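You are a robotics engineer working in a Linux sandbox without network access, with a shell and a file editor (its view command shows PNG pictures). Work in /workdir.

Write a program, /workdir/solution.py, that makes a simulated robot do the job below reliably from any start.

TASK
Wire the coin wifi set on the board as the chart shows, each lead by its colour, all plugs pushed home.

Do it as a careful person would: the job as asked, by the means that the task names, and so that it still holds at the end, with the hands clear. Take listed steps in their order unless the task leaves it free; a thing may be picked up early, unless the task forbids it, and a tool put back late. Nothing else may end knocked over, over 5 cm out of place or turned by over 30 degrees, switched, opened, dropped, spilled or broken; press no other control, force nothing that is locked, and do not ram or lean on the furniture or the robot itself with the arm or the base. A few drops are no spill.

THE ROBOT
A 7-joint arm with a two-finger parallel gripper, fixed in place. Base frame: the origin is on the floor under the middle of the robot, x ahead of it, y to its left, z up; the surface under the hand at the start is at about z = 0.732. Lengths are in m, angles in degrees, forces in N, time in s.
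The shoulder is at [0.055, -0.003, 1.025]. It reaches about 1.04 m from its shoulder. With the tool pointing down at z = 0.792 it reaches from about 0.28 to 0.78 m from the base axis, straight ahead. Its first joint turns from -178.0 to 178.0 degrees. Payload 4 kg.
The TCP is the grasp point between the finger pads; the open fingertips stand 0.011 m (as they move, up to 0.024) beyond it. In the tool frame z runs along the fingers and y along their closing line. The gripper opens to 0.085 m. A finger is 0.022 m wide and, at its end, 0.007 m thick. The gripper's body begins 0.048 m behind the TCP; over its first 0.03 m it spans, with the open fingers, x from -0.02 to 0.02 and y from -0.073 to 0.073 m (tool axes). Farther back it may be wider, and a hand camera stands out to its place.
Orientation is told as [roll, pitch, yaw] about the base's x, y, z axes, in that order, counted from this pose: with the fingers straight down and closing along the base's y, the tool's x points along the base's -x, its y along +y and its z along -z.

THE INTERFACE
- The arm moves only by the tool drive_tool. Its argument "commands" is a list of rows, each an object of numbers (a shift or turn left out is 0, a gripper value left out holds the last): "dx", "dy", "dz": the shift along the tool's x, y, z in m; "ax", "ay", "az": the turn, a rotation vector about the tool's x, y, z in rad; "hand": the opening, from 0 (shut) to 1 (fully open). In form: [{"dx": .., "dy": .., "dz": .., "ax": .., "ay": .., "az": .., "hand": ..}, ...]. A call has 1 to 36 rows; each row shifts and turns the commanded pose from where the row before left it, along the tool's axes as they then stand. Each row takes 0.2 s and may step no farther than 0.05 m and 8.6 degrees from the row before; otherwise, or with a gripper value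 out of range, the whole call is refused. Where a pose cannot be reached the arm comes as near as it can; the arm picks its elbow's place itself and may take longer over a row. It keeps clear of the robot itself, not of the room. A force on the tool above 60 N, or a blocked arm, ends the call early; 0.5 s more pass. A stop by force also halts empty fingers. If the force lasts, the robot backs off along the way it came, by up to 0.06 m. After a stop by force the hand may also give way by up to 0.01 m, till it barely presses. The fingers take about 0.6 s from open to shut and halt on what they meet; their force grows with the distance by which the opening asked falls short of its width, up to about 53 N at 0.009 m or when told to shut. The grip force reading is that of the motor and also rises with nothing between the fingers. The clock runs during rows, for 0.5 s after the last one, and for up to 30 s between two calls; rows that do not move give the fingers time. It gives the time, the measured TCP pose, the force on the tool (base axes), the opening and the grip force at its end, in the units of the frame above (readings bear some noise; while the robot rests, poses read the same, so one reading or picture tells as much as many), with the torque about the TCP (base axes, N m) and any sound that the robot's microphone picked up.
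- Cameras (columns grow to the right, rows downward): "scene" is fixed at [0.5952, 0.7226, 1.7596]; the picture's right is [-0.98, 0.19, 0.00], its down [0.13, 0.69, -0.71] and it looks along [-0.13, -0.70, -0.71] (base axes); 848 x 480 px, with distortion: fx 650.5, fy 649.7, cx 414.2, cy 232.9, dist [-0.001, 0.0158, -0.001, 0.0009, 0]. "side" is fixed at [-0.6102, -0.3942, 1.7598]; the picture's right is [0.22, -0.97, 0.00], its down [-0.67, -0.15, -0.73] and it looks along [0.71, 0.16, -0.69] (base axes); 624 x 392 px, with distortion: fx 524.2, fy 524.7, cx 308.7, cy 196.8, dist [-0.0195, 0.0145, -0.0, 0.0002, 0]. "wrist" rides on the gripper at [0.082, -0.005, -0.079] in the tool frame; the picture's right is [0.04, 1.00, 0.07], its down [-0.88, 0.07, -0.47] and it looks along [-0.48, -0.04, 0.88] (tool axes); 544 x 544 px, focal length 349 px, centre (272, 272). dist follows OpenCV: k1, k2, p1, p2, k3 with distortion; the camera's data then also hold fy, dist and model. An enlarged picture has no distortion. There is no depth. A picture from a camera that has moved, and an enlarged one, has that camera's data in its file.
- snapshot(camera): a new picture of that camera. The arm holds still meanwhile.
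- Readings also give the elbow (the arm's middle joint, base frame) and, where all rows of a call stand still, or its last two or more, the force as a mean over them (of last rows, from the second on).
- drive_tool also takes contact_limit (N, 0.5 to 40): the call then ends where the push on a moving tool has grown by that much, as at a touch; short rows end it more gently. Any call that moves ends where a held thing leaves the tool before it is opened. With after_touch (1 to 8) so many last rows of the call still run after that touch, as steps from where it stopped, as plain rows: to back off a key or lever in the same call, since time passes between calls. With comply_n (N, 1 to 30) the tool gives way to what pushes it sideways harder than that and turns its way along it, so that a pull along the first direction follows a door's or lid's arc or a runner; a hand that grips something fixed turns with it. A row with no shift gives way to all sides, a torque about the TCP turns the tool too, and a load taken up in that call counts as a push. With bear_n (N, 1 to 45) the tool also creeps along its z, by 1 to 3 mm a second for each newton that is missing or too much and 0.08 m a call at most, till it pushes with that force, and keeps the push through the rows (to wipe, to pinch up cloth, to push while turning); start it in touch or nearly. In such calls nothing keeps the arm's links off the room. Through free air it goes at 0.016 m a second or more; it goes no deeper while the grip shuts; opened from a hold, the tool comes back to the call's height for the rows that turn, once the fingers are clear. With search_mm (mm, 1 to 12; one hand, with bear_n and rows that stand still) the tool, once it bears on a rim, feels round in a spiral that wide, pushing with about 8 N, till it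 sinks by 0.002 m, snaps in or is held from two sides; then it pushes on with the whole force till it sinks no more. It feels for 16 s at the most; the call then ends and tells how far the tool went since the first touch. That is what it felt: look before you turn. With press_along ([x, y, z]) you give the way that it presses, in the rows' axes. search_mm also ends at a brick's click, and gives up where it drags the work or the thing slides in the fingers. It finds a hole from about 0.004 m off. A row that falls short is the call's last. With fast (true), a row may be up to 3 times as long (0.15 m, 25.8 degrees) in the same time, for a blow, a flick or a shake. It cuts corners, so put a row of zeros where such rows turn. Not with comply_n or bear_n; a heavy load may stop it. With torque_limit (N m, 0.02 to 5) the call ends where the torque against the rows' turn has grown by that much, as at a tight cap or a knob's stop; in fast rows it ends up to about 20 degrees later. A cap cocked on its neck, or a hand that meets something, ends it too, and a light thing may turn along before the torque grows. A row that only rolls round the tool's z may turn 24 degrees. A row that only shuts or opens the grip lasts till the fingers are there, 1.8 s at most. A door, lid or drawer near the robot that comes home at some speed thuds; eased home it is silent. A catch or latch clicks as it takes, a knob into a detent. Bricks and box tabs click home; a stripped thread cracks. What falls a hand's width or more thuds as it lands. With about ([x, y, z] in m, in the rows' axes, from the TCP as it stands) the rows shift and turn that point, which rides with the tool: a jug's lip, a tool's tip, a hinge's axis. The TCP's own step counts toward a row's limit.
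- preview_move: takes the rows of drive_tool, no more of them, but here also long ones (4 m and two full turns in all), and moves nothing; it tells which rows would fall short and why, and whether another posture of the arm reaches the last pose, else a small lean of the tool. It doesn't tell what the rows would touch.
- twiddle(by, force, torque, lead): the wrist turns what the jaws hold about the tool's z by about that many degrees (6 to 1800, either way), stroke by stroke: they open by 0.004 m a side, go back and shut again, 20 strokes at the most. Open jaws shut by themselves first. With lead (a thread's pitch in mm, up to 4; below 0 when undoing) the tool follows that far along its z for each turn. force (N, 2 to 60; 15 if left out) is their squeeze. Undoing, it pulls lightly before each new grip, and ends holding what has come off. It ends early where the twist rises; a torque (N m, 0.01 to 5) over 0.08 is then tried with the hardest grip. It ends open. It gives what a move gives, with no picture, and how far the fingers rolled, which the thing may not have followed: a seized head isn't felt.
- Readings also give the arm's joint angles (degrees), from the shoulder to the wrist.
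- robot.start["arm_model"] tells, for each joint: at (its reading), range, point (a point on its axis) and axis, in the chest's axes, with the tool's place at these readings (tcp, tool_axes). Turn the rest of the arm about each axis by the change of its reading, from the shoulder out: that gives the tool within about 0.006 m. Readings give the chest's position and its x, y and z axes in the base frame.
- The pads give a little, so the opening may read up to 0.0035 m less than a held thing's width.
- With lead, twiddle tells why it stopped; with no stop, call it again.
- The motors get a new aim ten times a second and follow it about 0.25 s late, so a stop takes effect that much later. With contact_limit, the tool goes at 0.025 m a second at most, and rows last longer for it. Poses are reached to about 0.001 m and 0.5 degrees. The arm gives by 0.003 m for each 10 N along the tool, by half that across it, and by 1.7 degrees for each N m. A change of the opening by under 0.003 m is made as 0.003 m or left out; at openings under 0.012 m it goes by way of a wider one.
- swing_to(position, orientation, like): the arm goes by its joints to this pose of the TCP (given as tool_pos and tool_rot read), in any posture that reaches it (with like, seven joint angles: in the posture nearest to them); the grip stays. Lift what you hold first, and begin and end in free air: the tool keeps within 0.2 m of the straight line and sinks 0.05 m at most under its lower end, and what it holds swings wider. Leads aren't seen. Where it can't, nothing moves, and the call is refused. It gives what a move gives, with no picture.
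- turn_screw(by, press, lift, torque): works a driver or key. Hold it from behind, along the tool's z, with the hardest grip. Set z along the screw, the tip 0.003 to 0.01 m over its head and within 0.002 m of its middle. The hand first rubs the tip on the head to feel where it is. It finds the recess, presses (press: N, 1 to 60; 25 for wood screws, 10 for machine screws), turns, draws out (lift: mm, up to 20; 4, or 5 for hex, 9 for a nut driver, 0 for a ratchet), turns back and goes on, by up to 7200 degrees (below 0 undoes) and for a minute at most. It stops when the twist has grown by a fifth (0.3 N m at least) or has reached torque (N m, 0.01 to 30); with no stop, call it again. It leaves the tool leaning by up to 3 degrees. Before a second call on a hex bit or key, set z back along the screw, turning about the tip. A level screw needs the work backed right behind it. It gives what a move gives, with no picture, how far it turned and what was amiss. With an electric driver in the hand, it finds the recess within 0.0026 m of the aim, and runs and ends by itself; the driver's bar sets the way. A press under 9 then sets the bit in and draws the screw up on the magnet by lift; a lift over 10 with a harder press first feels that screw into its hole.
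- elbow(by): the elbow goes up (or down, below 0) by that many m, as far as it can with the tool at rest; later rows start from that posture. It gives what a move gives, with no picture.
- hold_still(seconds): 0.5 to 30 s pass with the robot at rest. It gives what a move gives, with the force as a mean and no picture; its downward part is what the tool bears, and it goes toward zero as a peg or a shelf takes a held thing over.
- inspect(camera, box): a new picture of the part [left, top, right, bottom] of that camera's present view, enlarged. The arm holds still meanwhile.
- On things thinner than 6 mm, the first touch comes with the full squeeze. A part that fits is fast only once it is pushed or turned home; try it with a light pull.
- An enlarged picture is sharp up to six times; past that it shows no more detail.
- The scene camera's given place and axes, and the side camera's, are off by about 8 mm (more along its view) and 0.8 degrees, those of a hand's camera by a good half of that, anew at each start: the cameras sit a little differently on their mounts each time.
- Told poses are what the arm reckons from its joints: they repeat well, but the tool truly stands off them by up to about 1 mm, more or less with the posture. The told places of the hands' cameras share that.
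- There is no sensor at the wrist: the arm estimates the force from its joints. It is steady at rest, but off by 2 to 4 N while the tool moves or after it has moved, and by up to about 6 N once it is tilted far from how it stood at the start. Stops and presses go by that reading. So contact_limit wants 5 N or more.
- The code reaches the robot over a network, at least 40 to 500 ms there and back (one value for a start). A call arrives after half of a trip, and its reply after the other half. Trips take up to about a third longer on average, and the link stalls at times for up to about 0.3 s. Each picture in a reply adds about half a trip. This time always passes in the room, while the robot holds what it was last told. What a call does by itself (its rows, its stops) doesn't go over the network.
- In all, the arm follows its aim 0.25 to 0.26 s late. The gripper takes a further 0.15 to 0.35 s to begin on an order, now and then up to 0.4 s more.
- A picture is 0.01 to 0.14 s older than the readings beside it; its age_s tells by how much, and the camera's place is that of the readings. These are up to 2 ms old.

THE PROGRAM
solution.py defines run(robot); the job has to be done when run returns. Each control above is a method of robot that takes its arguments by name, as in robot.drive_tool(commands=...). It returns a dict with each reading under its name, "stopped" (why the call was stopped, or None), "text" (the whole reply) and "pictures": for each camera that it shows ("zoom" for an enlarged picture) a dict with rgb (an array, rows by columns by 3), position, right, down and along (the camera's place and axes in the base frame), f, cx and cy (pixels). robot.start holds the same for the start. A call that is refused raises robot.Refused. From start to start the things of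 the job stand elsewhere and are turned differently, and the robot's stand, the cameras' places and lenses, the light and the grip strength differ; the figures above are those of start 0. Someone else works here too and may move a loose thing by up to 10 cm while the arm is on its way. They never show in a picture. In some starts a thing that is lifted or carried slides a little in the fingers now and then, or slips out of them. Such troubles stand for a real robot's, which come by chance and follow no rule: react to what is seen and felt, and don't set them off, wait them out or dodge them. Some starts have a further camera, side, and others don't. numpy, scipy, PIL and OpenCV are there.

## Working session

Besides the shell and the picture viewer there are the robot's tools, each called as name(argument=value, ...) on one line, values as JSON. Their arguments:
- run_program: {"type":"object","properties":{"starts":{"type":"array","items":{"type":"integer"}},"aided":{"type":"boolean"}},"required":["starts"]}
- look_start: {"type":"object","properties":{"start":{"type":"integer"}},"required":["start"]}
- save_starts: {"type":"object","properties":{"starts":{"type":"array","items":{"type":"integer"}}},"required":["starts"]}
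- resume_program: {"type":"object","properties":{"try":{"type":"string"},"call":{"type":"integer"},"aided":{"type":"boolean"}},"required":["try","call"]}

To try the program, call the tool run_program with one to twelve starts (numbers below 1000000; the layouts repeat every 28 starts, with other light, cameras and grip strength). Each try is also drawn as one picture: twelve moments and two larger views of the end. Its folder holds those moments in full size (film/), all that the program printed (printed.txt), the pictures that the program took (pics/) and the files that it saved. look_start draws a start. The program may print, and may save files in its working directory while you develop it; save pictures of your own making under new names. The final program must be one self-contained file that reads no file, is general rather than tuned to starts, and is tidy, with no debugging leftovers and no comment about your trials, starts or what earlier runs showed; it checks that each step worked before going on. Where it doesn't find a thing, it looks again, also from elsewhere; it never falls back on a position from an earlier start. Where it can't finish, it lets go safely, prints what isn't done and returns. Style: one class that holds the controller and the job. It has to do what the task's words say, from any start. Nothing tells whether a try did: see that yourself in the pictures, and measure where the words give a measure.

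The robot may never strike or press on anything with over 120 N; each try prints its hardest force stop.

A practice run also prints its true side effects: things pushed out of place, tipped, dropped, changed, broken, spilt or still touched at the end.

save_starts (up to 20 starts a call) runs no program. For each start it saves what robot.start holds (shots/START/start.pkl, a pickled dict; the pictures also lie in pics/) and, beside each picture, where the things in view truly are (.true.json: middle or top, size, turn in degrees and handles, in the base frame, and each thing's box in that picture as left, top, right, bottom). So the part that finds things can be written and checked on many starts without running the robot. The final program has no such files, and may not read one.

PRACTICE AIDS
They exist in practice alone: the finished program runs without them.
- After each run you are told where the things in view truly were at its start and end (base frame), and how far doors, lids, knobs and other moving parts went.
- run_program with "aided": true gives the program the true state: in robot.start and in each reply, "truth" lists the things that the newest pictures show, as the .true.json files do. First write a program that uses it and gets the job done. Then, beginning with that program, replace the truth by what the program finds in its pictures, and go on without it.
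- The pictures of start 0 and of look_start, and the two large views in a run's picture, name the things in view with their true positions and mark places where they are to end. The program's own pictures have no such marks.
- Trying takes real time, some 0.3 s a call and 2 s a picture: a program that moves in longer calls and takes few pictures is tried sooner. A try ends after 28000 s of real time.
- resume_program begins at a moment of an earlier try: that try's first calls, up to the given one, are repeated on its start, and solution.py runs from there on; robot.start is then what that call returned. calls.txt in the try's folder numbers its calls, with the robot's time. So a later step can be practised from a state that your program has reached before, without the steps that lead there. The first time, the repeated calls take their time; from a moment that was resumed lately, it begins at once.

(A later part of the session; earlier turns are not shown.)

```bash
cd /workdir && cat parts/p2_camera.py parts/p3_board.py
```

```text
    # ------------------------------------------------------------------ seeing

    def view(self, picture):
        axes = np.stack([picture["right"], picture["down"], picture["along"]], 1)
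        return Record(rgb=picture["rgb"], f=picture["f"], centre=np.array([picture["cx"], picture["cy"]]) - 0.5,
                      eye=np.array(picture["position"]), axes=axes, p=self.p, R=self.R, width=self.width, twists=self.twists())

    @staticmethod
    def true_camera(view, errors):
        """The wrist camera's true place and axes, from the told ones."""
        twist = errors[6:] @ view.twists
        return spin(twist[:3]) @ (view.eye + view.axes @ errors[3:6]) + twist[3:], spin(twist[:3]) @ view.axes @ spin(errors[:3])

    def correct(self, view):
        view.eye, view.axes = self.true_camera(view, self.errors)
        return view

    @staticmethod
    def project(view, points):
        d = (points - view.eye) @ view.axes
        return view.centre + view.f * d[..., :2] / np.maximum(d[..., 2:], 1e-6)

    @staticmethod
    def rays(view, pixels):
        d = (np.asarray(pixels, float) - view.centre) / view.f
        return unit(d @ view.axes[:, :2].T + view.axes[:, 2])

    @staticmethod
    def sample(image, pixels):
        """Values of the image at these pixels, and which of them lie inside it."""
        flat = pixels.reshape(-1, 2).astype(np.float32)
        padded = np.resize(flat, (len(flat) // 1024 + 1, min(1024, len(flat)), 2))
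        values = cv2.remap(image, padded, None, cv2.INTER_LINEAR).reshape(-1, *image.shape[2:])[:len(flat)]
        inside = ((pixels >= 0) & (pixels <= np.array(image.shape[1::-1]) - 1)).all(-1)
        return values.reshape(pixels.shape[:-1] + image.shape[2:]), inside

    def picture(self, target=None, span=None):
        """A wrist picture: the whole view, or enlarged to so many metres round the target."""
        if target is None:
            return self.correct(self.view(self.robot.snapshot(camera="wrist")["pictures"]["wrist"]))
        size = self.frame_size
        d = (target - self.p - self.R @ self.eye_offset) @ (self.R @ self.eye_axes)
        half = int(np.clip(self.focal * span / d[2], size / 6, size) / 2)
        u, v = np.clip(size / 2 + self.focal * d[:2] / d[2], half, size - half).astype(int).tolist()
        reply = self.robot.inspect(camera="wrist", box=[u - half, v - half, u + half, v + half])
        return self.correct(self.view(reply["pictures"]["zoom"]))

    def look(self, target, eye, roll=0.0):
        """Brings the wrist camera to the eye point, with the target in the part of its view that is free."""
        outward = unit((target - self.shoulder) * [1, 1, 0])
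        for _ in range(12):
            along = unit(target - eye)
            right = unit(np.cross(along, turn(Z, roll) @ outward))
            R = np.stack([right, np.cross(along, right), along], 1) @ turn(X, -10.0) @ self.eye_axes.T
            R = Rotation.from_matrix(R).as_matrix()
            p = eye - R @ self.eye_offset
            (joints, _), reach = self.postures(p, R)
            if reach < 0.71 and joints[1] > -12 and joints[3] < 135 and joints[5] < 108:
                break
            eye = eye + outward * (0.015 if joints[1] <= -12 or joints[3] >= 135 else -0.015)
        return self.travel(*self.stop(p, R))

    # ------------------------------------------------------------------ the board

    def outline_contrast(self, views, pose):
        """How well the edges of the six device tops show for the board at (x, y, heading, scale)."""
        along = np.linspace(-0.45, 0.45, 7)[:, None]
        points = np.array([[[x, 0, h] + (along * np.cross(out, Z) + out / 2) * [w, d, 0] * pose[3] + side * 4 * out
                            for x, w, d, h in DEVICES.values() for out in (X, -X, Y, -Y)] for side in (-1, 1)])
        points = [pose[0], pose[1], TABLE_HEIGHT] + points * MM @ turn(Z, pose[2]).T
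        total = 0.0
        for view in views:
            colours, inside = self.sample(view.rgb, self.project(view, points))
            step = np.diff(np.log(colours + 15.0), axis=0)[0] * inside.all(0)[..., None]
            total += np.minimum(np.linalg.norm(step.mean(1), axis=-1), 0.9).sum()
        return total

    def spot_board(self, views):
        """The board's rough pose, from the blue controller and the row of boxes beside it."""
        grid = np.stack(np.meshgrid(np.arange(-0.4, 1, 0.004), np.arange(-1, 1, 0.004), TABLE_HEIGHT + 0.04), -1)[:, :, 0]
        poses = []
        for view in views:
            colours = self.sample(view.rgb, self.project(view, grid))[0].astype(float)
            blueness = (colours[..., 2] - colours[..., 0]) / (colours.sum(-1) + 20)
            for level in (0.15, 0.24):
                mask = cv2.morphologyEx((blueness > level).astype(np.uint8), cv2.MORPH_CLOSE, np.ones((5, 5)))
                count, labels = cv2.connectedComponents(cv2.morphologyEx(mask, cv2.MORPH_OPEN, np.ones((5, 5))))
                for blob in (grid[labels == k] for k in range(1, count)):
                    x, y, _ = blob.mean(0)
                    new = all(np.hypot(x - pose[0], y - pose[1]) > 0.004 for pose in poses)
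                    if new and 300 < len(blob) < 2500 and 0.4 < np.hypot(x, y) < 0.9:
                        poses += [np.array([x, y, np.degrees(np.arctan2(y, x)) + a, 1]) for a in range(-130, -49, 2)]
        poses.sort(key=lambda pose: -self.outline_contrast(views, pose))
        spread = np.vstack([np.zeros(4), np.diag([0.012, 0.012, 1.7, -0.02])])
        fits = [minimize(lambda q: -self.outline_contrast(views, q), pose, method="Nelder-Mead",
                         options=dict(initial_simplex=pose + spread, maxfev=150)) for pose in poses[:4]]
        if not fits:
            return False
        x, y, yaw, self.scale = min(fits, key=lambda fit: fit.fun).x
        self.origin, self.axes = np.array([x, y, TABLE_HEIGHT]), turn(Z, yaw)
        return True

    def place(self, x, y, z):
        return self.origin + self.axes @ [x, y, z]

    def calibrate(self, views):
        """Finds the errors of camera and joints with which the rays to the same feature meet, and corrects the views."""
        sift = cv2.SIFT_create(700, enable_precise_upscale=True)
        features = [sift.detectAndCompute(cv2.cvtColor(view.rgb, cv2.COLOR_RGB2GRAY), None) for view in views]
        index, sights = [], []
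        for i, j in itertools.combinations(range(len(views)), 2):
            if 0.03 < np.linalg.norm(views[i].eye - views[j].eye) < 0.33 and min(len(features[k][0]) for k in (i, j)) > 2:
                for best, second in cv2.BFMatcher().knnMatch(features[i][1], features[j][1], k=2):
                    if best.distance < 0.7 * second.distance:
                        index.append((i, j))
                        sights.append([self.rays(views[k], features[k][0][n].pt) @ views[k].axes
                                       for k, n in ((i, best.queryIdx), (j, best.trainIdx))])
        index, sights = np.array(index), np.array(sights)

        def meet(errors):
            starts, axes = (np.array(part)[index] for part in zip(*(self.true_camera(view, errors) for view in views)))
            rays = (axes @ sights[..., None])[..., 0]
            normal, base = np.cross(rays[:, 0], rays[:, 1]), starts[:, 1] - starts[:, 0]
            depth = (np.cross(base, rays[:, 1]) * normal).sum(1) / (normal ** 2).sum(1)
            return (base * unit(normal)).sum(1) / MM, starts[:, 0, 2] + depth * rays[:, 0, 2]

        gap, height = meet(self.errors)
        keep = (abs(gap) < 15) & (abs(height - TABLE_HEIGHT - 0.05) < 0.1)
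        index, sights = index[keep], sights[keep]
        for softness in (1.5, 0.25):
            self.errors = least_squares(lambda errors: meet(errors)[0], self.errors, loss="cauchy", f_scale=softness, x_scale=MM).x
        self.debug("calib", np.median(abs(meet(self.errors)[0])).round(2), np.degrees(self.errors[:3]).round(2).tolist(), self.errors[3:6] * 1000, np.degrees(self.errors[6:]).round(2).tolist())
        for view in views:
            self.correct(view)

    def plan_view(self, view, middle, half, pitch):
        """The picture redrawn as seen from above on the level of a point, in the board's axes."""
        x, y = (np.arange(-round(h / pitch), round(h / pitch) + 1) * pitch for h in half)
        points = middle + x[None, :, None] * self.axes[:, 0] + y[:, None, None] * self.axes[:, 1]
        return np.sqrt(self.sample(view.rgb, self.project(view, points))[0].astype(np.float32))

    @staticmethod
    def box_contrast(image, half_x, half_y, cap):
        """For every pixel, how sharply a box of this size round it stands out on all four sides."""
        total = 0
        for axis, reach, length in ((1, half_x, half_y), (0, half_y, half_x)):
            size = 2 * int(0.75 * length) + 1
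            slope = cv2.blur(np.gradient(image, axis=axis), (1, size) if axis else (size, 1))
            edge = np.log1p(np.linalg.norm(slope, axis=-1) / cap)
            total = total + np.roll(edge, round(reach), axis) + np.roll(edge, -round(reach), axis)
        return total

    def top_level(self, name, views):
        """The height at which the pictures of a device's top agree."""
        x, w, d, h = np.array(DEVICES[name]) * MM

        def agreement(level):
            middle = np.r_[self.place(x, 0, 0)[:2], level]
            tops = [self.plan_view(view, middle, (w / 2 - 0.008, d / 2 - 0.008), 0.6 * MM).sum(-1) for view in views]
            return np.corrcoef([(top - cv2.GaussianBlur(top, (0, 0), 8)).ravel() for top in tops]).sum()

        level = TABLE_HEIGHT + h
        for span, step in ((0.02, 0.002), (0.0018, 0.0002)):
            level = max(level + np.arange(-span, span + step / 2, step), key=agreement)
        return level

    def bezel_map(self, middle, views, reach, pitch):
        """How clearly a socket's frame shows at each place round this point."""
        image = np.mean([self.plan_view(view, middle, (0.013 + reach, 0.012 + reach), pitch) for view in views], 0)
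        half = np.array(BEZEL) * MM * self.scale / pitch / 2
        score = self.box_contrast(cv2.GaussianBlur(image, (0, 0), 1.5), *half, 0.03)
        (row, column), n = np.array(score.shape) // 2, round(reach / pitch)
        return score[row - n:row + n + 1, column - n:column + n + 1]

    def fit_bezel(self, middle, views, reach):
        score = self.bezel_map(middle, views, reach, 0.2 * MM)
        _, peak, _, where = cv2.minMaxLoc(score)
        return middle + self.axes[:, :2] @ (np.array(where) - len(score) // 2) * 0.2 * MM, peak

    def fit_board(self, close):
        """Places the board and every socket from the enlarged pictures of each device."""
        tops = {name: self.top_level(name, views) for name, views in close.items()}
        owners = [socket.split()[0] for socket in SOCKETS]
        middles = np.array([[DEVICES[name][0], 0, 0] for name in owners]) * MM
        offsets = np.array([[x, y, 0] for x, y, _ in SOCKETS.values()]) * MM

        def layout(change):
            """The sockets for a board that is shifted along x and y, turned and sized."""
            local = middles + change[..., None, 3:] * offsets
            local = local + change[..., None, 2:3] * np.cross(Z, local) + change[..., None, :3] * [1, 1, 0]
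            return self.origin * [1, 1, 0] + local @ self.axes.T + np.outer([tops[name] for name in owners], Z)

        self.scale, steps = 0.975, np.arange(-0.015, 0.0151, 0.00125)
        rough = layout(np.array([0, 0, 0, self.scale]))
        maps = [self.bezel_map(point, close[name], 0.024, 0.6 * MM) for point, name in zip(rough, owners)]
        shifts, peaks = np.array(list(itertools.product(steps, steps, 2 * steps))), []
        for size in np.arange(0.93, 1.04, 0.02):
            changes = np.c_[shifts, np.full(len(shifts), size)]
            pixels = (layout(changes) - rough) @ self.axes[:, :2] / (0.6 * MM) + 40
            score = sum(self.sample(image, pixels[:, k])[0] for k, image in enumerate(maps))
            peaks.append((score.max(), changes[score.argmax()].tolist()))
        best = np.array(max(peaks)[1])
        self.scale = best[3]
        found = np.array([self.fit_bezel(point, close[name], 2 * MM)[0] for point, name in zip(layout(best), owners)])
        best = least_squares(lambda q: (layout(q) - found).ravel() / MM, best, loss="soft_l1", f_scale=0.3).x
        agree = np.linalg.norm(found - layout(best), axis=1) < MM
        self.sockets = dict(zip(SOCKETS, np.where(agree[:, None], found, layout(best))))
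        table = np.median([tops[name] - DEVICES[name][3] * MM * best[3] for name in DEVICES])
        self.origin, self.axes, self.scale = np.r_[self.place(*best[:3])[:2], table], self.axes @ spin(best[2] * Z), best[3]
        return agree.sum() >= 10

    def lettering(self, name, views):
        """The points of a device's top that bear pale print."""
        (x0, x1), (y0, y1), (_, top) = self.board_boxes()[list(DEVICES).index(name)]
        grid = np.array([self.place(x, y, top) for x in np.arange(x0, x1, MM) for y in np.arange(y0, y1, MM)])
        level = np.median([self.sample(view.rgb, self.project(view, grid))[0].min(-1) for view in views], 0)
        return grid[level > np.median(level) + 25]

    def find_board(self):
        """Finds the board, calibrates the wrist camera and the arm on it and measures the sockets."""
        views = [self.view(picture) for picture in self.robot.start["pictures"].values()]
        self.drive([dict(hand=0.3)])
        for bearing in (None, -25, 15, -65):
            if bearing is None and self.spot_board(views):
                target = self.origin
            else:
                target = turn(Z, bearing or 0) @ [0.65, 0, TABLE_HEIGHT]
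            self.look(target, target * [0.8, 0.8, 1] + 0.58 * Z)
            views.append(self.picture())
            if not self.spot_board(views):
                continue
            self.errors, wide, rolled, close = np.zeros(11), [], [], {name: [] for name in DEVICES}
            for k, pair in enumerate(zip(list(DEVICES)[::2], list(DEVICES)[1::2])):
                x = np.mean([DEVICES[name][0] for name in pair]) * MM
                for side, back in ((-1, 0.03), (0, 0.14), (1, 0.03)):
                    self.look(self.place(x, 0, 0.045), self.place(x + 0.11 * side, -back, 0.33), 30 * side * (-1) ** k)
                    wide.append(self.picture())
                    for name in pair:
                        close[name].append(self.picture(self.place(DEVICES[name][0] * MM, 0, 0.045), 0.17))
            for x, roll in ((0.2, 70), (-0.14, 70), (-0.14, -70), (0.2, -70)):
                self.look(self.place(x, 0, 0.045), self.place(x, -0.08, 0.27), roll)
                rolled += [self.picture(), self.picture(self.place(x, 0, 0.045), 0.17)]
            self.calibrate(wide + rolled + sum(close.values(), []))
            if self.spot_board(wide) and self.fit_board(close):
                self.labels = np.vstack([self.lettering(name, close[name]) for name in ("supply", "controller", "injector")])
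                return
            views = wide[1::3]
        raise Setback("the board was not found")
```

```bash
cd /workdir && cat parts/p4_leads.py
```

```text
    # ------------------------------------------------------------------ finding leads

    @staticmethod
    def hand_boxes(width):
        """Boxes in the tool's frame that hold the fingers, the gripper, its cameras and the wrist."""
        half = width / MM / 2
        boxes = [((-x, x), sorted((side * half, side * (half + y))), z) for side in (1, -1) for x, y, z in
                 ((11, 6.5, (13.5, 23.5)), (11, 13, (-12, 13.5)), (19, 24, (-30, -12)), (19, 42, (-48, -30)))]
        boxes += [((-20, 20), (-70, 70), (-78, -48)), ((-20, 20), (-60, 60), (-100, -78)), ((68, 112), (-23, 13), (-115, -75)),
                  ((-60, -33), (-20, 20), (-135, -85)), ((40, 80), (-46, 46), (-175, -125))]
        boxes += [((-x, x), (-y, y), (-310, -78)) for x, y in ((44, 17), (33, 33), (17, 44))]
        return np.array(boxes) * MM

    def board_boxes(self):
        """Boxes in the board's frame: the six devices, then the plate."""
        boxes = [((x - w * self.scale / 2, x + w * self.scale / 2), (-d * self.scale / 2, d * self.scale / 2),
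                  (0, h * self.scale)) for x, w, d, h in DEVICES.values()]
        return np.array(boxes + [((-365, 395), (-72, 72), (0, 14))]) * MM

    def outline(self, view, boxes, origin, axes):
        mask = np.zeros(view.rgb.shape[:2], np.uint8)
        for box in boxes:
            corners = origin + np.array(list(itertools.product(*box))) @ axes.T
            if ((corners - view.eye) @ view.axes[:, 2]).min() > 0.01:
                cv2.fillConvexPoly(mask, cv2.convexHull(self.project(view, corners).astype(np.int32)), 1)
        return mask > 0

    def local(self, points):
        return (points - self.origin) @ self.axes

    def paint(self, view):
        """Gives the view a layer for each lead: 200 on the lead, 100 off it, 0 where it could not be told."""
        rgb = cv2.GaussianBlur(view.rgb.astype(np.float32), (0, 0), 0.7)
        hue, saturation, value = cv2.split(cv2.cvtColor(rgb, cv2.COLOR_RGB2HSV))
        per_mm = MM * view.f / (view.eye[2] - self.origin[2])
        coarse = cv2.resize(view.rgb, None, fx=0.4 / per_mm, fy=0.4 / per_mm, interpolation=cv2.INTER_AREA)
        ground = cv2.resize(cv2.medianBlur(coarse, 19), rgb.shape[1::-1]).astype(np.float32)
        hand = self.outline(view, self.hand_boxes(view.width)[:9] + [-MM, MM], view.p, view.R)
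        boxes = self.board_boxes() + [-1.5 * MM, 1.5 * MM]
        frames = [self.local(mouth)[:, None] + np.outer([13, 11.5, 0], [-MM, MM]) for mouth in self.sockets.values()]
        strip = [((x, x + 0.11), (-0.31, 0), (0, 0)) for x in np.arange(-0.41, 0.4, 0.11)]
        devices, controller, pale, plate, table = (self.outline(view, part, self.origin, self.axes) for part in (
            boxes[:6], boxes[2:3], frames + [boxes[0], boxes[4], boxes[5]], boxes[6:] + [-3 * MM, 3 * MM], strip))
        plate &= ~devices & ~hand
        timber = np.percentile(rgb[plate], 70, axis=0) if plate.any() else np.zeros(3)
        glare = (value > 248) & (hue > 25) & (hue < 70) & (saturation > 0.12)

        def widen(image, size):
            return cv2.dilate(image, np.ones((int(size * per_mm) | 1,) * 2, np.uint8))

        def stands_out(fits, level, base, on_plate):
            lift = level - np.maximum(base, np.where(plate, on_plate, -20))
            peak = widen(lift * fits, 9)
            return fits & (peak > 40) & (lift > 0.42 * peak)

        masks, clear = {}, {colour: ~hand for colour in CHART}
        printed = np.histogram2d(*self.project(view, self.labels).T[::-1], [np.arange(n + 1) - 0.5 for n in hue.shape])[0]
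        pale |= widen(printed, 3.5) > 0
        pale |= ~devices & (ground.min(-1) > np.maximum(0.84 * ground.max(-1), np.where(table, 205, 130)))
        clear["white"] &= ~pale
        clear["blue"] &= ~controller
        fits = clear["white"] & (saturation < 0.27) & (rgb[..., 0] > 1.1 * np.minimum(ground[..., 0], 215))
        masks["white"] = stands_out(fits, rgb.min(-1), ground.min(-1), timber.min())
        for colour, (low, high) in self.bands.items():
            vivid, mix = HUES[colour][2:]
            fits = clear[colour] & ((hue - low) % 360 < high - low) & (saturation > vivid) & (saturation * value > 30) & ~glare
            masks[colour] = stands_out(fits, rgb @ np.float32(mix), widen(ground @ np.float32(mix), 40 * (high < 90)), timber @ mix)
        view.hues = (hue[np.any([masks[colour] for colour in HUES], 0) & table & ~plate & ~devices] + 30) % 360 - 30
        gaps = [cv2.distanceTransform((~masks[colour]).astype(np.uint8), cv2.DIST_L2, 3) for colour in ("orange", "yellow")]
        glare &= (np.minimum(*gaps) < 7 * per_mm) & (np.abs(rgb - ground).max(-1) > 35)
        masks["orange"] |= glare & (gaps[0] < gaps[1])
        masks["yellow"] |= glare & (gaps[0] >= gaps[1])
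        view.layers = {colour: (100 * masks[colour] + 100 * clear[colour]).astype(np.uint8) for colour in CHART}
        return view

    def learn_hues(self, views):
        """Sets the borders between kindred colours midway between the hues that the leads have in this light."""
        hues = np.concatenate([self.paint(view).hues for view in views])
        for pair in (("red", "orange"), ("orange", "yellow"), ("blue", "purple")) * 5:
            below, beyond = (self.bands[colour] for colour in pair)
            groups = [hues[(hues > low) & (hues < high)] for low, high in (below, beyond)]
            if min(map(len, groups)) > 50:
                below[1] = beyond[0] = np.mean([np.median(group) for group in groups])

    def join(self, tiles):
        """One painted view from several enlarged parts of the same sight."""
        view = Record(**vars(tiles[0]))
        size = int(1.6 * self.frame_size)
        view.f, view.centre, view.tiles = 1.6 * self.focal, np.full(2, size / 2), tiles
        warps = [np.c_[np.eye(2) * view.f / tile.f, view.centre - tile.centre * view.f / tile.f] for tile in tiles]
        view.layers = {colour: np.max([cv2.warpAffine(tile.layers.pop(colour), warp, (size, size))
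                                       for tile, warp in zip(tiles, warps)], 0) for colour in CHART}
        return view

    def shows(self, view, colour, points):
        """Whether the points have the lead's colour in a view, and whether they can be seen there."""
        values = self.sample(view.layers[colour], self.project(view, points))[0] * np.float32(0.01)
        return np.maximum(values - 1, 0), np.minimum(values, 1)

    def floor(self, points, margin=0.0):
        """The height of the table, plate or device under these points; the margin widens the devices."""
        flat, boxes = self.local(points)[..., None, :2], self.board_boxes()
        boxes[:len(DEVICES), :2] += [-margin, margin]
        over = ((flat > boxes[:, :2, 0]) & (flat < boxes[:, :2, 1])).all(-1)
        return self.origin[2] + (over * boxes[:, 2, 1]).max(-1)

    def trace(self, views, colour):
        """Points in space that have the lead's colour in all views that show them."""
        found, loose = [np.zeros((0, 3))], self.anchor(colour) is None
        ceiling = ([-0.17, -0.1], [0.03, 0.09]) if loose else ([-0.28, -0.14, 0.07, 0.16], [0.035, 0.18, 0.18, 0.08])
        for view in views:
            stride = max(1, int(1.8 * MM * view.f / (view.eye[2] - self.origin[2])))
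            pixels = np.argwhere(view.layers[colour][::stride, ::stride] > 150)[:, ::-1] * stride
            rays = self.rays(view, pixels)[:, None]
            levels = self.origin[2] + np.arange(1.5 * MM, max(ceiling[1]), 2 * MM)[:, None]
            points = (view.eye + rays * (levels - view.eye[2]) / rays[..., 2:]).reshape(-1, 3)
            x, y, z = self.local(points).T
            points = points[(x > -0.41) & (x < 0.5) & (y > -0.42) & (y < 0.16) & (z < np.interp(y, *ceiling))]
            if len(points):
                hits, sights = np.sum([self.shows(other, colour, points) for other in views], 0)
                found.append(points[(hits > 1.5) & (hits > 0.8 * sights)])
        points = np.unique(np.round(np.vstack(found) / (1.5 * MM)), axis=0) * 1.5 * MM
        return points[points[:, 2] > self.floor(points)]

    def thin(self, points):
        """Fewer points of a lead, without the false ones that stand over its lying parts."""
        height = points[:, 2] - self.floor(points)
        lying = cKDTree(points[height < 0.003, :2]).query(points[:, :2])[0] < 0.002
        return np.unique(np.round(points[~lying | (height < 0.005) | (height > 0.035)] / 0.003), axis=0) * 0.003

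    def plug_score(self, views, colour, kind, middles, axes):
        """How much the lead's colour looks like a plug's body with a cable behind it and nothing round it."""
        width, thickness, _, _, _, tip = PLUGS[kind]
        inner, outer = 0.17 * (width + thickness), width / 2 + 3.2
        front = 14.5 + (tip if colour == "white" else 0)
        marks = np.array([(t, s, 0.09 if s else 0.02) for t in (-9, -4.5, 0, 4.5, 9) for s in (-inner, 0, inner)]
                         + [(t, 0, 0.1) for t in (-14, -18, -22, -26)]
                         + [(t, s, -0.06) for t in (-8, 0, 8) for s in (-outer, outer)]
                         + [(t, s, -0.06) for t in (-15, -21) for s in (-5, 5)]
                         + [(t, s, -0.07) for t in (front, front + 4) for s in (-inner, 0, inner)])
        total = weight = 0
        for view in views:
            across = unit(np.cross(axes, middles - view.eye))
            points = middles[..., None, :] + MM * (marks[:, :1] * axes[..., None, :] + marks[:, 1:2] * across[..., None, :])
            hits, sights = self.shows(view, colour, points)
            shown = sights.mean(-1) > 0.7
            total, weight = total + shown * (hits @ marks[:, 2]), weight + shown
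        return total / np.maximum(weight, 2.2) / 1.4

    def spot_plugs(self, views, colour, kinds, points):
        """The loose plugs of a lead, the most plug-like first."""
        points = points[points[:, 2] < self.floor(points) + 0.06]
        if len(points) == 0:
            return []
        bulk = cKDTree(points).query_ball_point(points, 5 * MM, return_length=True)
        directions = np.array([turn(Z, yaw) @ turn(Y, dip) @ X for dip in range(-40, 81, 20) for yaw in range(0, 360, 12)])
        random, anchor, plugs = np.random.default_rng(0), self.anchor(colour), []
        while bulk.max() > 45 and len(plugs) < 14:
            seed = points[bulk.argmax()]
            bulk[np.linalg.norm(points - seed, axis=1) < 0.016] = 0
            for kind in kinds:
                axes = np.repeat(directions, 5, 0)
                middles = seed + axes * np.resize([-8, -4, 0, 4, 8], len(axes))[:, None] * MM
                for spread in (1.0, 0.7, 0.45, 0.3, 0.0):
                    aloft = middles[:, 2] - self.floor(middles) - 0.017 * abs(axes[:, 2])
                    score = self.plug_score(views, colour, kind, middles, axes) - 0.05 * abs(axes[:, 2])
                    score -= np.interp(aloft, (-0.02, 0, 0.006, 0.046), (0.8, 0, 0, 0.08))
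                    best = np.repeat(np.argsort(-score)[:12], 25)
                    middles = middles[best] + random.normal(0, 2.2 * MM * spread, (len(best), 3))
                    axes = unit(axes[best] + random.normal(0, 0.13 * spread, (len(best), 3)))
                plugs.append(Record(colour=colour, kind=kind, middle=middles.mean(0), axis=unit(axes.mean(0)), score=score.max()))
        if anchor is not None:
            plugs = [plug for plug in plugs if 0.035 < np.linalg.norm(plug.middle - anchor - 0.02 * Z) < LENGTHS[colour] + 0.03]
        plugs.sort(key=lambda plug: -plug.score)
        return [plug for i, plug in enumerate(plugs)
                if plug.score > 0.45 and all(np.linalg.norm(plug.middle - other.middle) > 0.02 for other in plugs[:i])]

    @staticmethod
    def plug_parts(kind):
        """Corner points of body, boot, cable and tip in a plug's frame: x to the tip, y along its width."""
        width, thickness, radius, tip_width, tip_thickness, tip = np.array(PLUGS[kind]) * MM
        angles = np.radians(np.arange(9, 360, 18))
        circle = np.c_[np.cos(angles), np.sin(angles)]

        def ring(x, w, t, r):
            return np.c_[np.full(len(circle), x), np.sign(circle) * [w / 2 - r, t / 2 - r] + r * circle]

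        ease = 0.3 * MM if width == thickness else radius
        body = [ring(end * (BODY / 2 - ease * (1 - s)), width - 2 * ease * (1 - c), thickness - 2 * ease * (1 - c),
                     radius - ease * (1 - c)) for end in (1, -1) for s, c in ((0, 1), (0.707, 0.707), (1, 0))]
        rounds = [ring(-BODY / 2 - x, d, d, d / 2) for x, d in ((0, 7.2 * MM), (BOOT, 5.3 * MM), (BOOT - MM, CABLE), (2 * BOOT, CABLE))]
        nose = [ring(BODY / 2 + x, tip_width, tip_thickness, tip_width / 2 if width == thickness else 0) for x in (0, tip)]
        return [np.vstack(part) for part in (body, rounds[:2], rounds[2:], nose)]

    def silhouette(self, view, plug):
        """Points along the outline of a plug's coloured parts in a view, with their outward directions."""
        parts = [plug.middle + self.scale * part @ plug.axes.T for part in self.shapes[plug.kind]]
        pixels = [self.project(view, part).astype(np.float32) for part in parts]
        hulls = [cv2.convexHull(part, returnPoints=False)[:, 0] for part in pixels]
        tip_hides = plug.colour == "white" or plug.axes[:, 0] @ (plug.middle - view.eye) < 0
        points, normals = [], []
        for k, others in ((0, [1, 2, 3] if tip_hides else [1, 2]), (1, [0, 2])):
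            loop = parts[k][np.r_[hulls[k], hulls[k][0]]]
            edges = np.diff(loop, axis=0)
            outward = np.cross(edges, unit(loop[1:] - view.eye))
            lengths = np.r_[0, np.cumsum(np.linalg.norm(outward, axis=1))]
            where = np.interp(np.arange(0, lengths[-1] - 1e-5, 0.8 * MM), lengths, np.arange(len(lengths)))
            index = where.astype(int)
            spots = loop[index] + (where - index)[:, None] * edges[index]
            shown, flat = np.ones(len(spots), bool), self.project(view, spots)[:, None]
            for corners in (pixels[j][hulls[j]] for j in others):
                sides, spokes = np.roll(corners, -1, 0) - corners, flat - corners
                shown &= (sides[:, 0] * spokes[..., 1] - sides[:, 1] * spokes[..., 0]).min(1) < 0
            points.append(spots[shown])
            normals.append(unit(outward[index[shown]]))
        return np.vstack(points), np.vstack(normals)

    def tint(self, view, colour):
        """An image that is high on the lead's colour, in light and in shade."""
        rgb = cv2.GaussianBlur(view.rgb.astype(np.float32), (0, 0), 1.2)
        rgb[self.outline(view, self.hand_boxes(view.width)[:9], view.p, view.R)] = np.nan
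        if colour == "white":
            return np.log(rgb.min(-1) + 25) / 3
        return rgb @ np.float32(HUES[colour][3]) / (rgb.max(-1) + 40)

    def snap_outline(self, views, tints, plug, reaches, slack):
        """Moves a plug's model onto the edges in the pictures; slack tells how far each of its six values may go."""
        plug, moved = Record(**vars(plug)), np.zeros(6)
        for reach in reaches:
            offsets, effects, gaps, strengths = np.arange(-reach - 0.3, reach + 0.31, 0.1), [], [], []
            for view, tint in zip(views, tints):
                points, normals = self.silhouette(view, plug)
                profile, inside = self.sample(tint, self.project(view, points[:, None] + MM * offsets[:, None] * normals[:, None]))
                shown = (inside & ~np.isnan(profile))[:, abs(offsets) < 0.55].all(1)
                points, normals = points[shown], normals[shown]
                fall = np.nan_to_num((profile[:, :-6] - profile[:, 6:]) * inside[:, 6:])[shown]
                best = (fall * (1 - 0.4 * (offsets[3:-3] / reach) ** 2)).argmax(1)
                arm, normals = (points - plug.middle) @ plug.axes / MM, normals @ plug.axes
                effects.append(np.c_[normals, np.cross(arm, normals)])
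                gaps.append(offsets[3 + best])
                strengths.append(np.clip(fall[np.arange(len(best)), best] / 0.2, 0, 1))
            effect, gap, strength = np.vstack(effects), np.concatenate(gaps), np.concatenate(strengths)
            step = np.zeros(6)
            for _ in range(5):
                weight = strength / (1 + ((gap - effect @ step) / (0.2 * reach)) ** 2)
                step = np.linalg.solve(effect.T * weight @ effect + np.diag(slack ** -2), effect.T @ (weight * gap) - moved / slack ** 2)
            moved += step
            plug.middle, plug.axes = plug.middle + plug.axes @ step[:3] * MM, plug.axes @ spin(step[3:])
        plug.axis, plug.fit = plug.axes[:, 0], np.sum(strength / (1 + ((gap - effect @ step) / 0.25) ** 2)) / max(len(gap), 12)
        return plug

    def fit_plug(self, views, guess, kinds):
        """The plug's exact pose and kind, from enlarged pictures."""
        tints, across = [self.tint(view, guess.colour) for view in views], unit(np.cross(Z, guess.axis))
        level, fits = np.stack([guess.axis, across, np.cross(guess.axis, across)], 1), []
        for kind in kinds:
            for roll in (0,) if kind in ROUND else (0, 30, 60, 90, -60, -30):
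                plug = Record(colour=guess.colour, kind=kind, middle=guess.middle, axes=level @ turn(X, roll))
                fits.append(self.snap_outline(views, tints, plug, (4, 3, 2, 1.2, 0.8, 0.8), np.array([9, 9, 9, 0.3, 0.5, 0.5])))

        def merit(plug):
            lowest = self.local(plug.middle + self.scale * self.shapes[plug.kind][0] @ plug.axes.T)[:, 2].min()
            return plug.fit + 0.03 * abs(plug.axes[2, 2]) - np.interp(lowest / MM, (-4, -1), (0.15, 0))

        return max(fits, key=merit)

    def last_look(self, plug):
        """The plug as it shows before the open fingers, from where its roll is seen best."""
        view, fits = self.picture(plug.middle, 0.07), []
        tint = self.tint(view, plug.colour)
        for roll, play in [(0, 0.003)] + [(roll, 0.3) for roll in (0, 25, 50, 90, -50, -25) if plug.kind not in ROUND]:
            guess = Record(colour=plug.colour, kind=plug.kind, middle=plug.middle, axes=plug.axes @ turn(X, roll))
            slack = np.r_[1.5 - 1.4 * abs(guess.axes[2]), play, 0.003, 0.003]
            fits.append(self.snap_outline([view], [tint], guess, (2.5, 1.5, 0.8, 0.8), slack))
        self.debug("pre", view, max(fits, key=lambda seen: seen.fit + 0.07 * (seen is fits[0])), plug)
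        return max(fits, key=lambda seen: seen.fit + 0.07 * (seen is fits[0]))

    def laid_flat(self, plug):
        """A roughly placed plug as it most likely lies: on its broad side, and level if it is near to that."""
        plug, rest = Record(**vars(plug)), self.floor(plug.middle) + PLUGS[plug.kind][1] * MM * self.scale / 2
        if abs(plug.axis[2]) < 0.3 and plug.middle[2] < rest + 0.003:
            plug.axis = unit(plug.axis * [1, 1, 0])
        plug.middle = np.r_[plug.middle[:2], max(plug.middle[2], rest + 0.015 * abs(plug.axis[2]))]
        across = unit(np.cross(Z, plug.axis))
        plug.axes = np.stack([plug.axis, across, np.cross(plug.axis, across)], 1)
        return plug

    def survey(self, low, high, y):
        """Pictures of a stretch of the table from several sides, and the points of every lead in it."""
        stops = np.linspace(low - 0.15, high + 0.15, 3 + 2 * int((high - low) / 0.3))
        if abs(self.local(self.p)[0] - stops[-1]) < abs(self.local(self.p)[0] - stops[0]):
            stops = stops[::-1]
        sights = []
        for k, stop in enumerate(stops):
            x = np.clip(stop, min(low + 0.12, (low + high) / 2), max(high - 0.12, (low + high) / 2))
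            target = self.place(x, y, 0)
            eye = self.place(np.clip(stop, x - 0.15, x + 0.15), min(y + 0.15, 0.08) - 0.18 * (k % 2 == 0), 0.42)
            self.look(target, eye, 0.7 * (heading(self.axes[:, 1]) - heading(target - self.shoulder)))
            sights.append([self.picture(self.place(x + side, y, 0), 0.38) for side in (-0.12, 0.12)])
        if not self.seated and high - low > 0.6:
            self.learn_hues(sum(sights, []))
        views = [self.join([self.paint(tile) for tile in tiles]) for tiles in sights]
        return views, {colour: self.trace(views, colour) for colour in CHART}

    def close_views(self, middle, axis):
        """Enlarged pictures, from three sides, of a plug or a stretch of cable."""
        across = unit(np.cross(Z, axis))
        along = np.cross(across, Z) * np.copysign(1, np.cross(across, Z) @ (self.place(0, -0.2, 0) - middle))
        across *= np.copysign(1, across @ (self.p - middle))
        views = []
        for side in (0.11 * across - 0.02 * along, 0.09 * along, -0.11 * across - 0.02 * along):
            self.look(middle, middle + side + 0.3 * Z)
            views.append(self.paint(self.picture(middle, 0.11)))
        return views

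    def measure(self, guess, kinds):
        """The exact pose of the plug at or near a guessed place, with the close views that show it."""
        for _ in range(2):
            views = self.close_views(guess.middle, guess.axis)
            plug = self.fit_plug(views, guess, kinds)
            if plug.fit < 0.6:
                for other in self.spot_plugs(views, guess.colour, kinds, self.trace(views, guess.colour))[:1]:
                    plug = max(plug, self.fit_plug(views, other, kinds), key=lambda plug: plug.fit)
            self.debug("measure", views, plug)
            if plug.fit < 0.35:
                return None, views
            if np.linalg.norm(plug.middle - guess.middle) < 0.025:
                break
            guess = plug
        return plug, views

    def refresh(self, leads, views, middle):
        """Replaces the leads' points round a place by those that close views of it give."""
        for colour, points in leads.items():
            close = self.thin(self.trace(views, colour))
            leads[colour] = np.vstack([points[np.linalg.norm(points - middle, axis=1) > 0.04],
                                       close[np.linalg.norm(close - middle, axis=1) <= 0.04]])

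    def stands_in(self, views, colour, socket):
        """Whether the pictures show a plug of this colour standing home in the socket."""
        home = Record(colour=colour, kind=SOCKETS[socket][2], middle=self.sockets[socket] + BODY * self.scale / 2 * Z,
                      axes=np.stack([-Z, self.axes[:, 0], -self.axes[:, 1]], 1))
        gain, least = (3, 0.19) if colour == "white" else (1, 0.12)
        seen = self.snap_outline(views, [gain * self.tint(view, colour) for view in views], home, (3, 2, 1.2, 0.8, 0.8),
                                 np.array([2, 1, 1, 0.02, 0.02, 0.02]))
        self.debug("stands", socket, seen, home)
        return seen.fit > least and np.linalg.norm(seen.middle - home.middle) < 0.003
```

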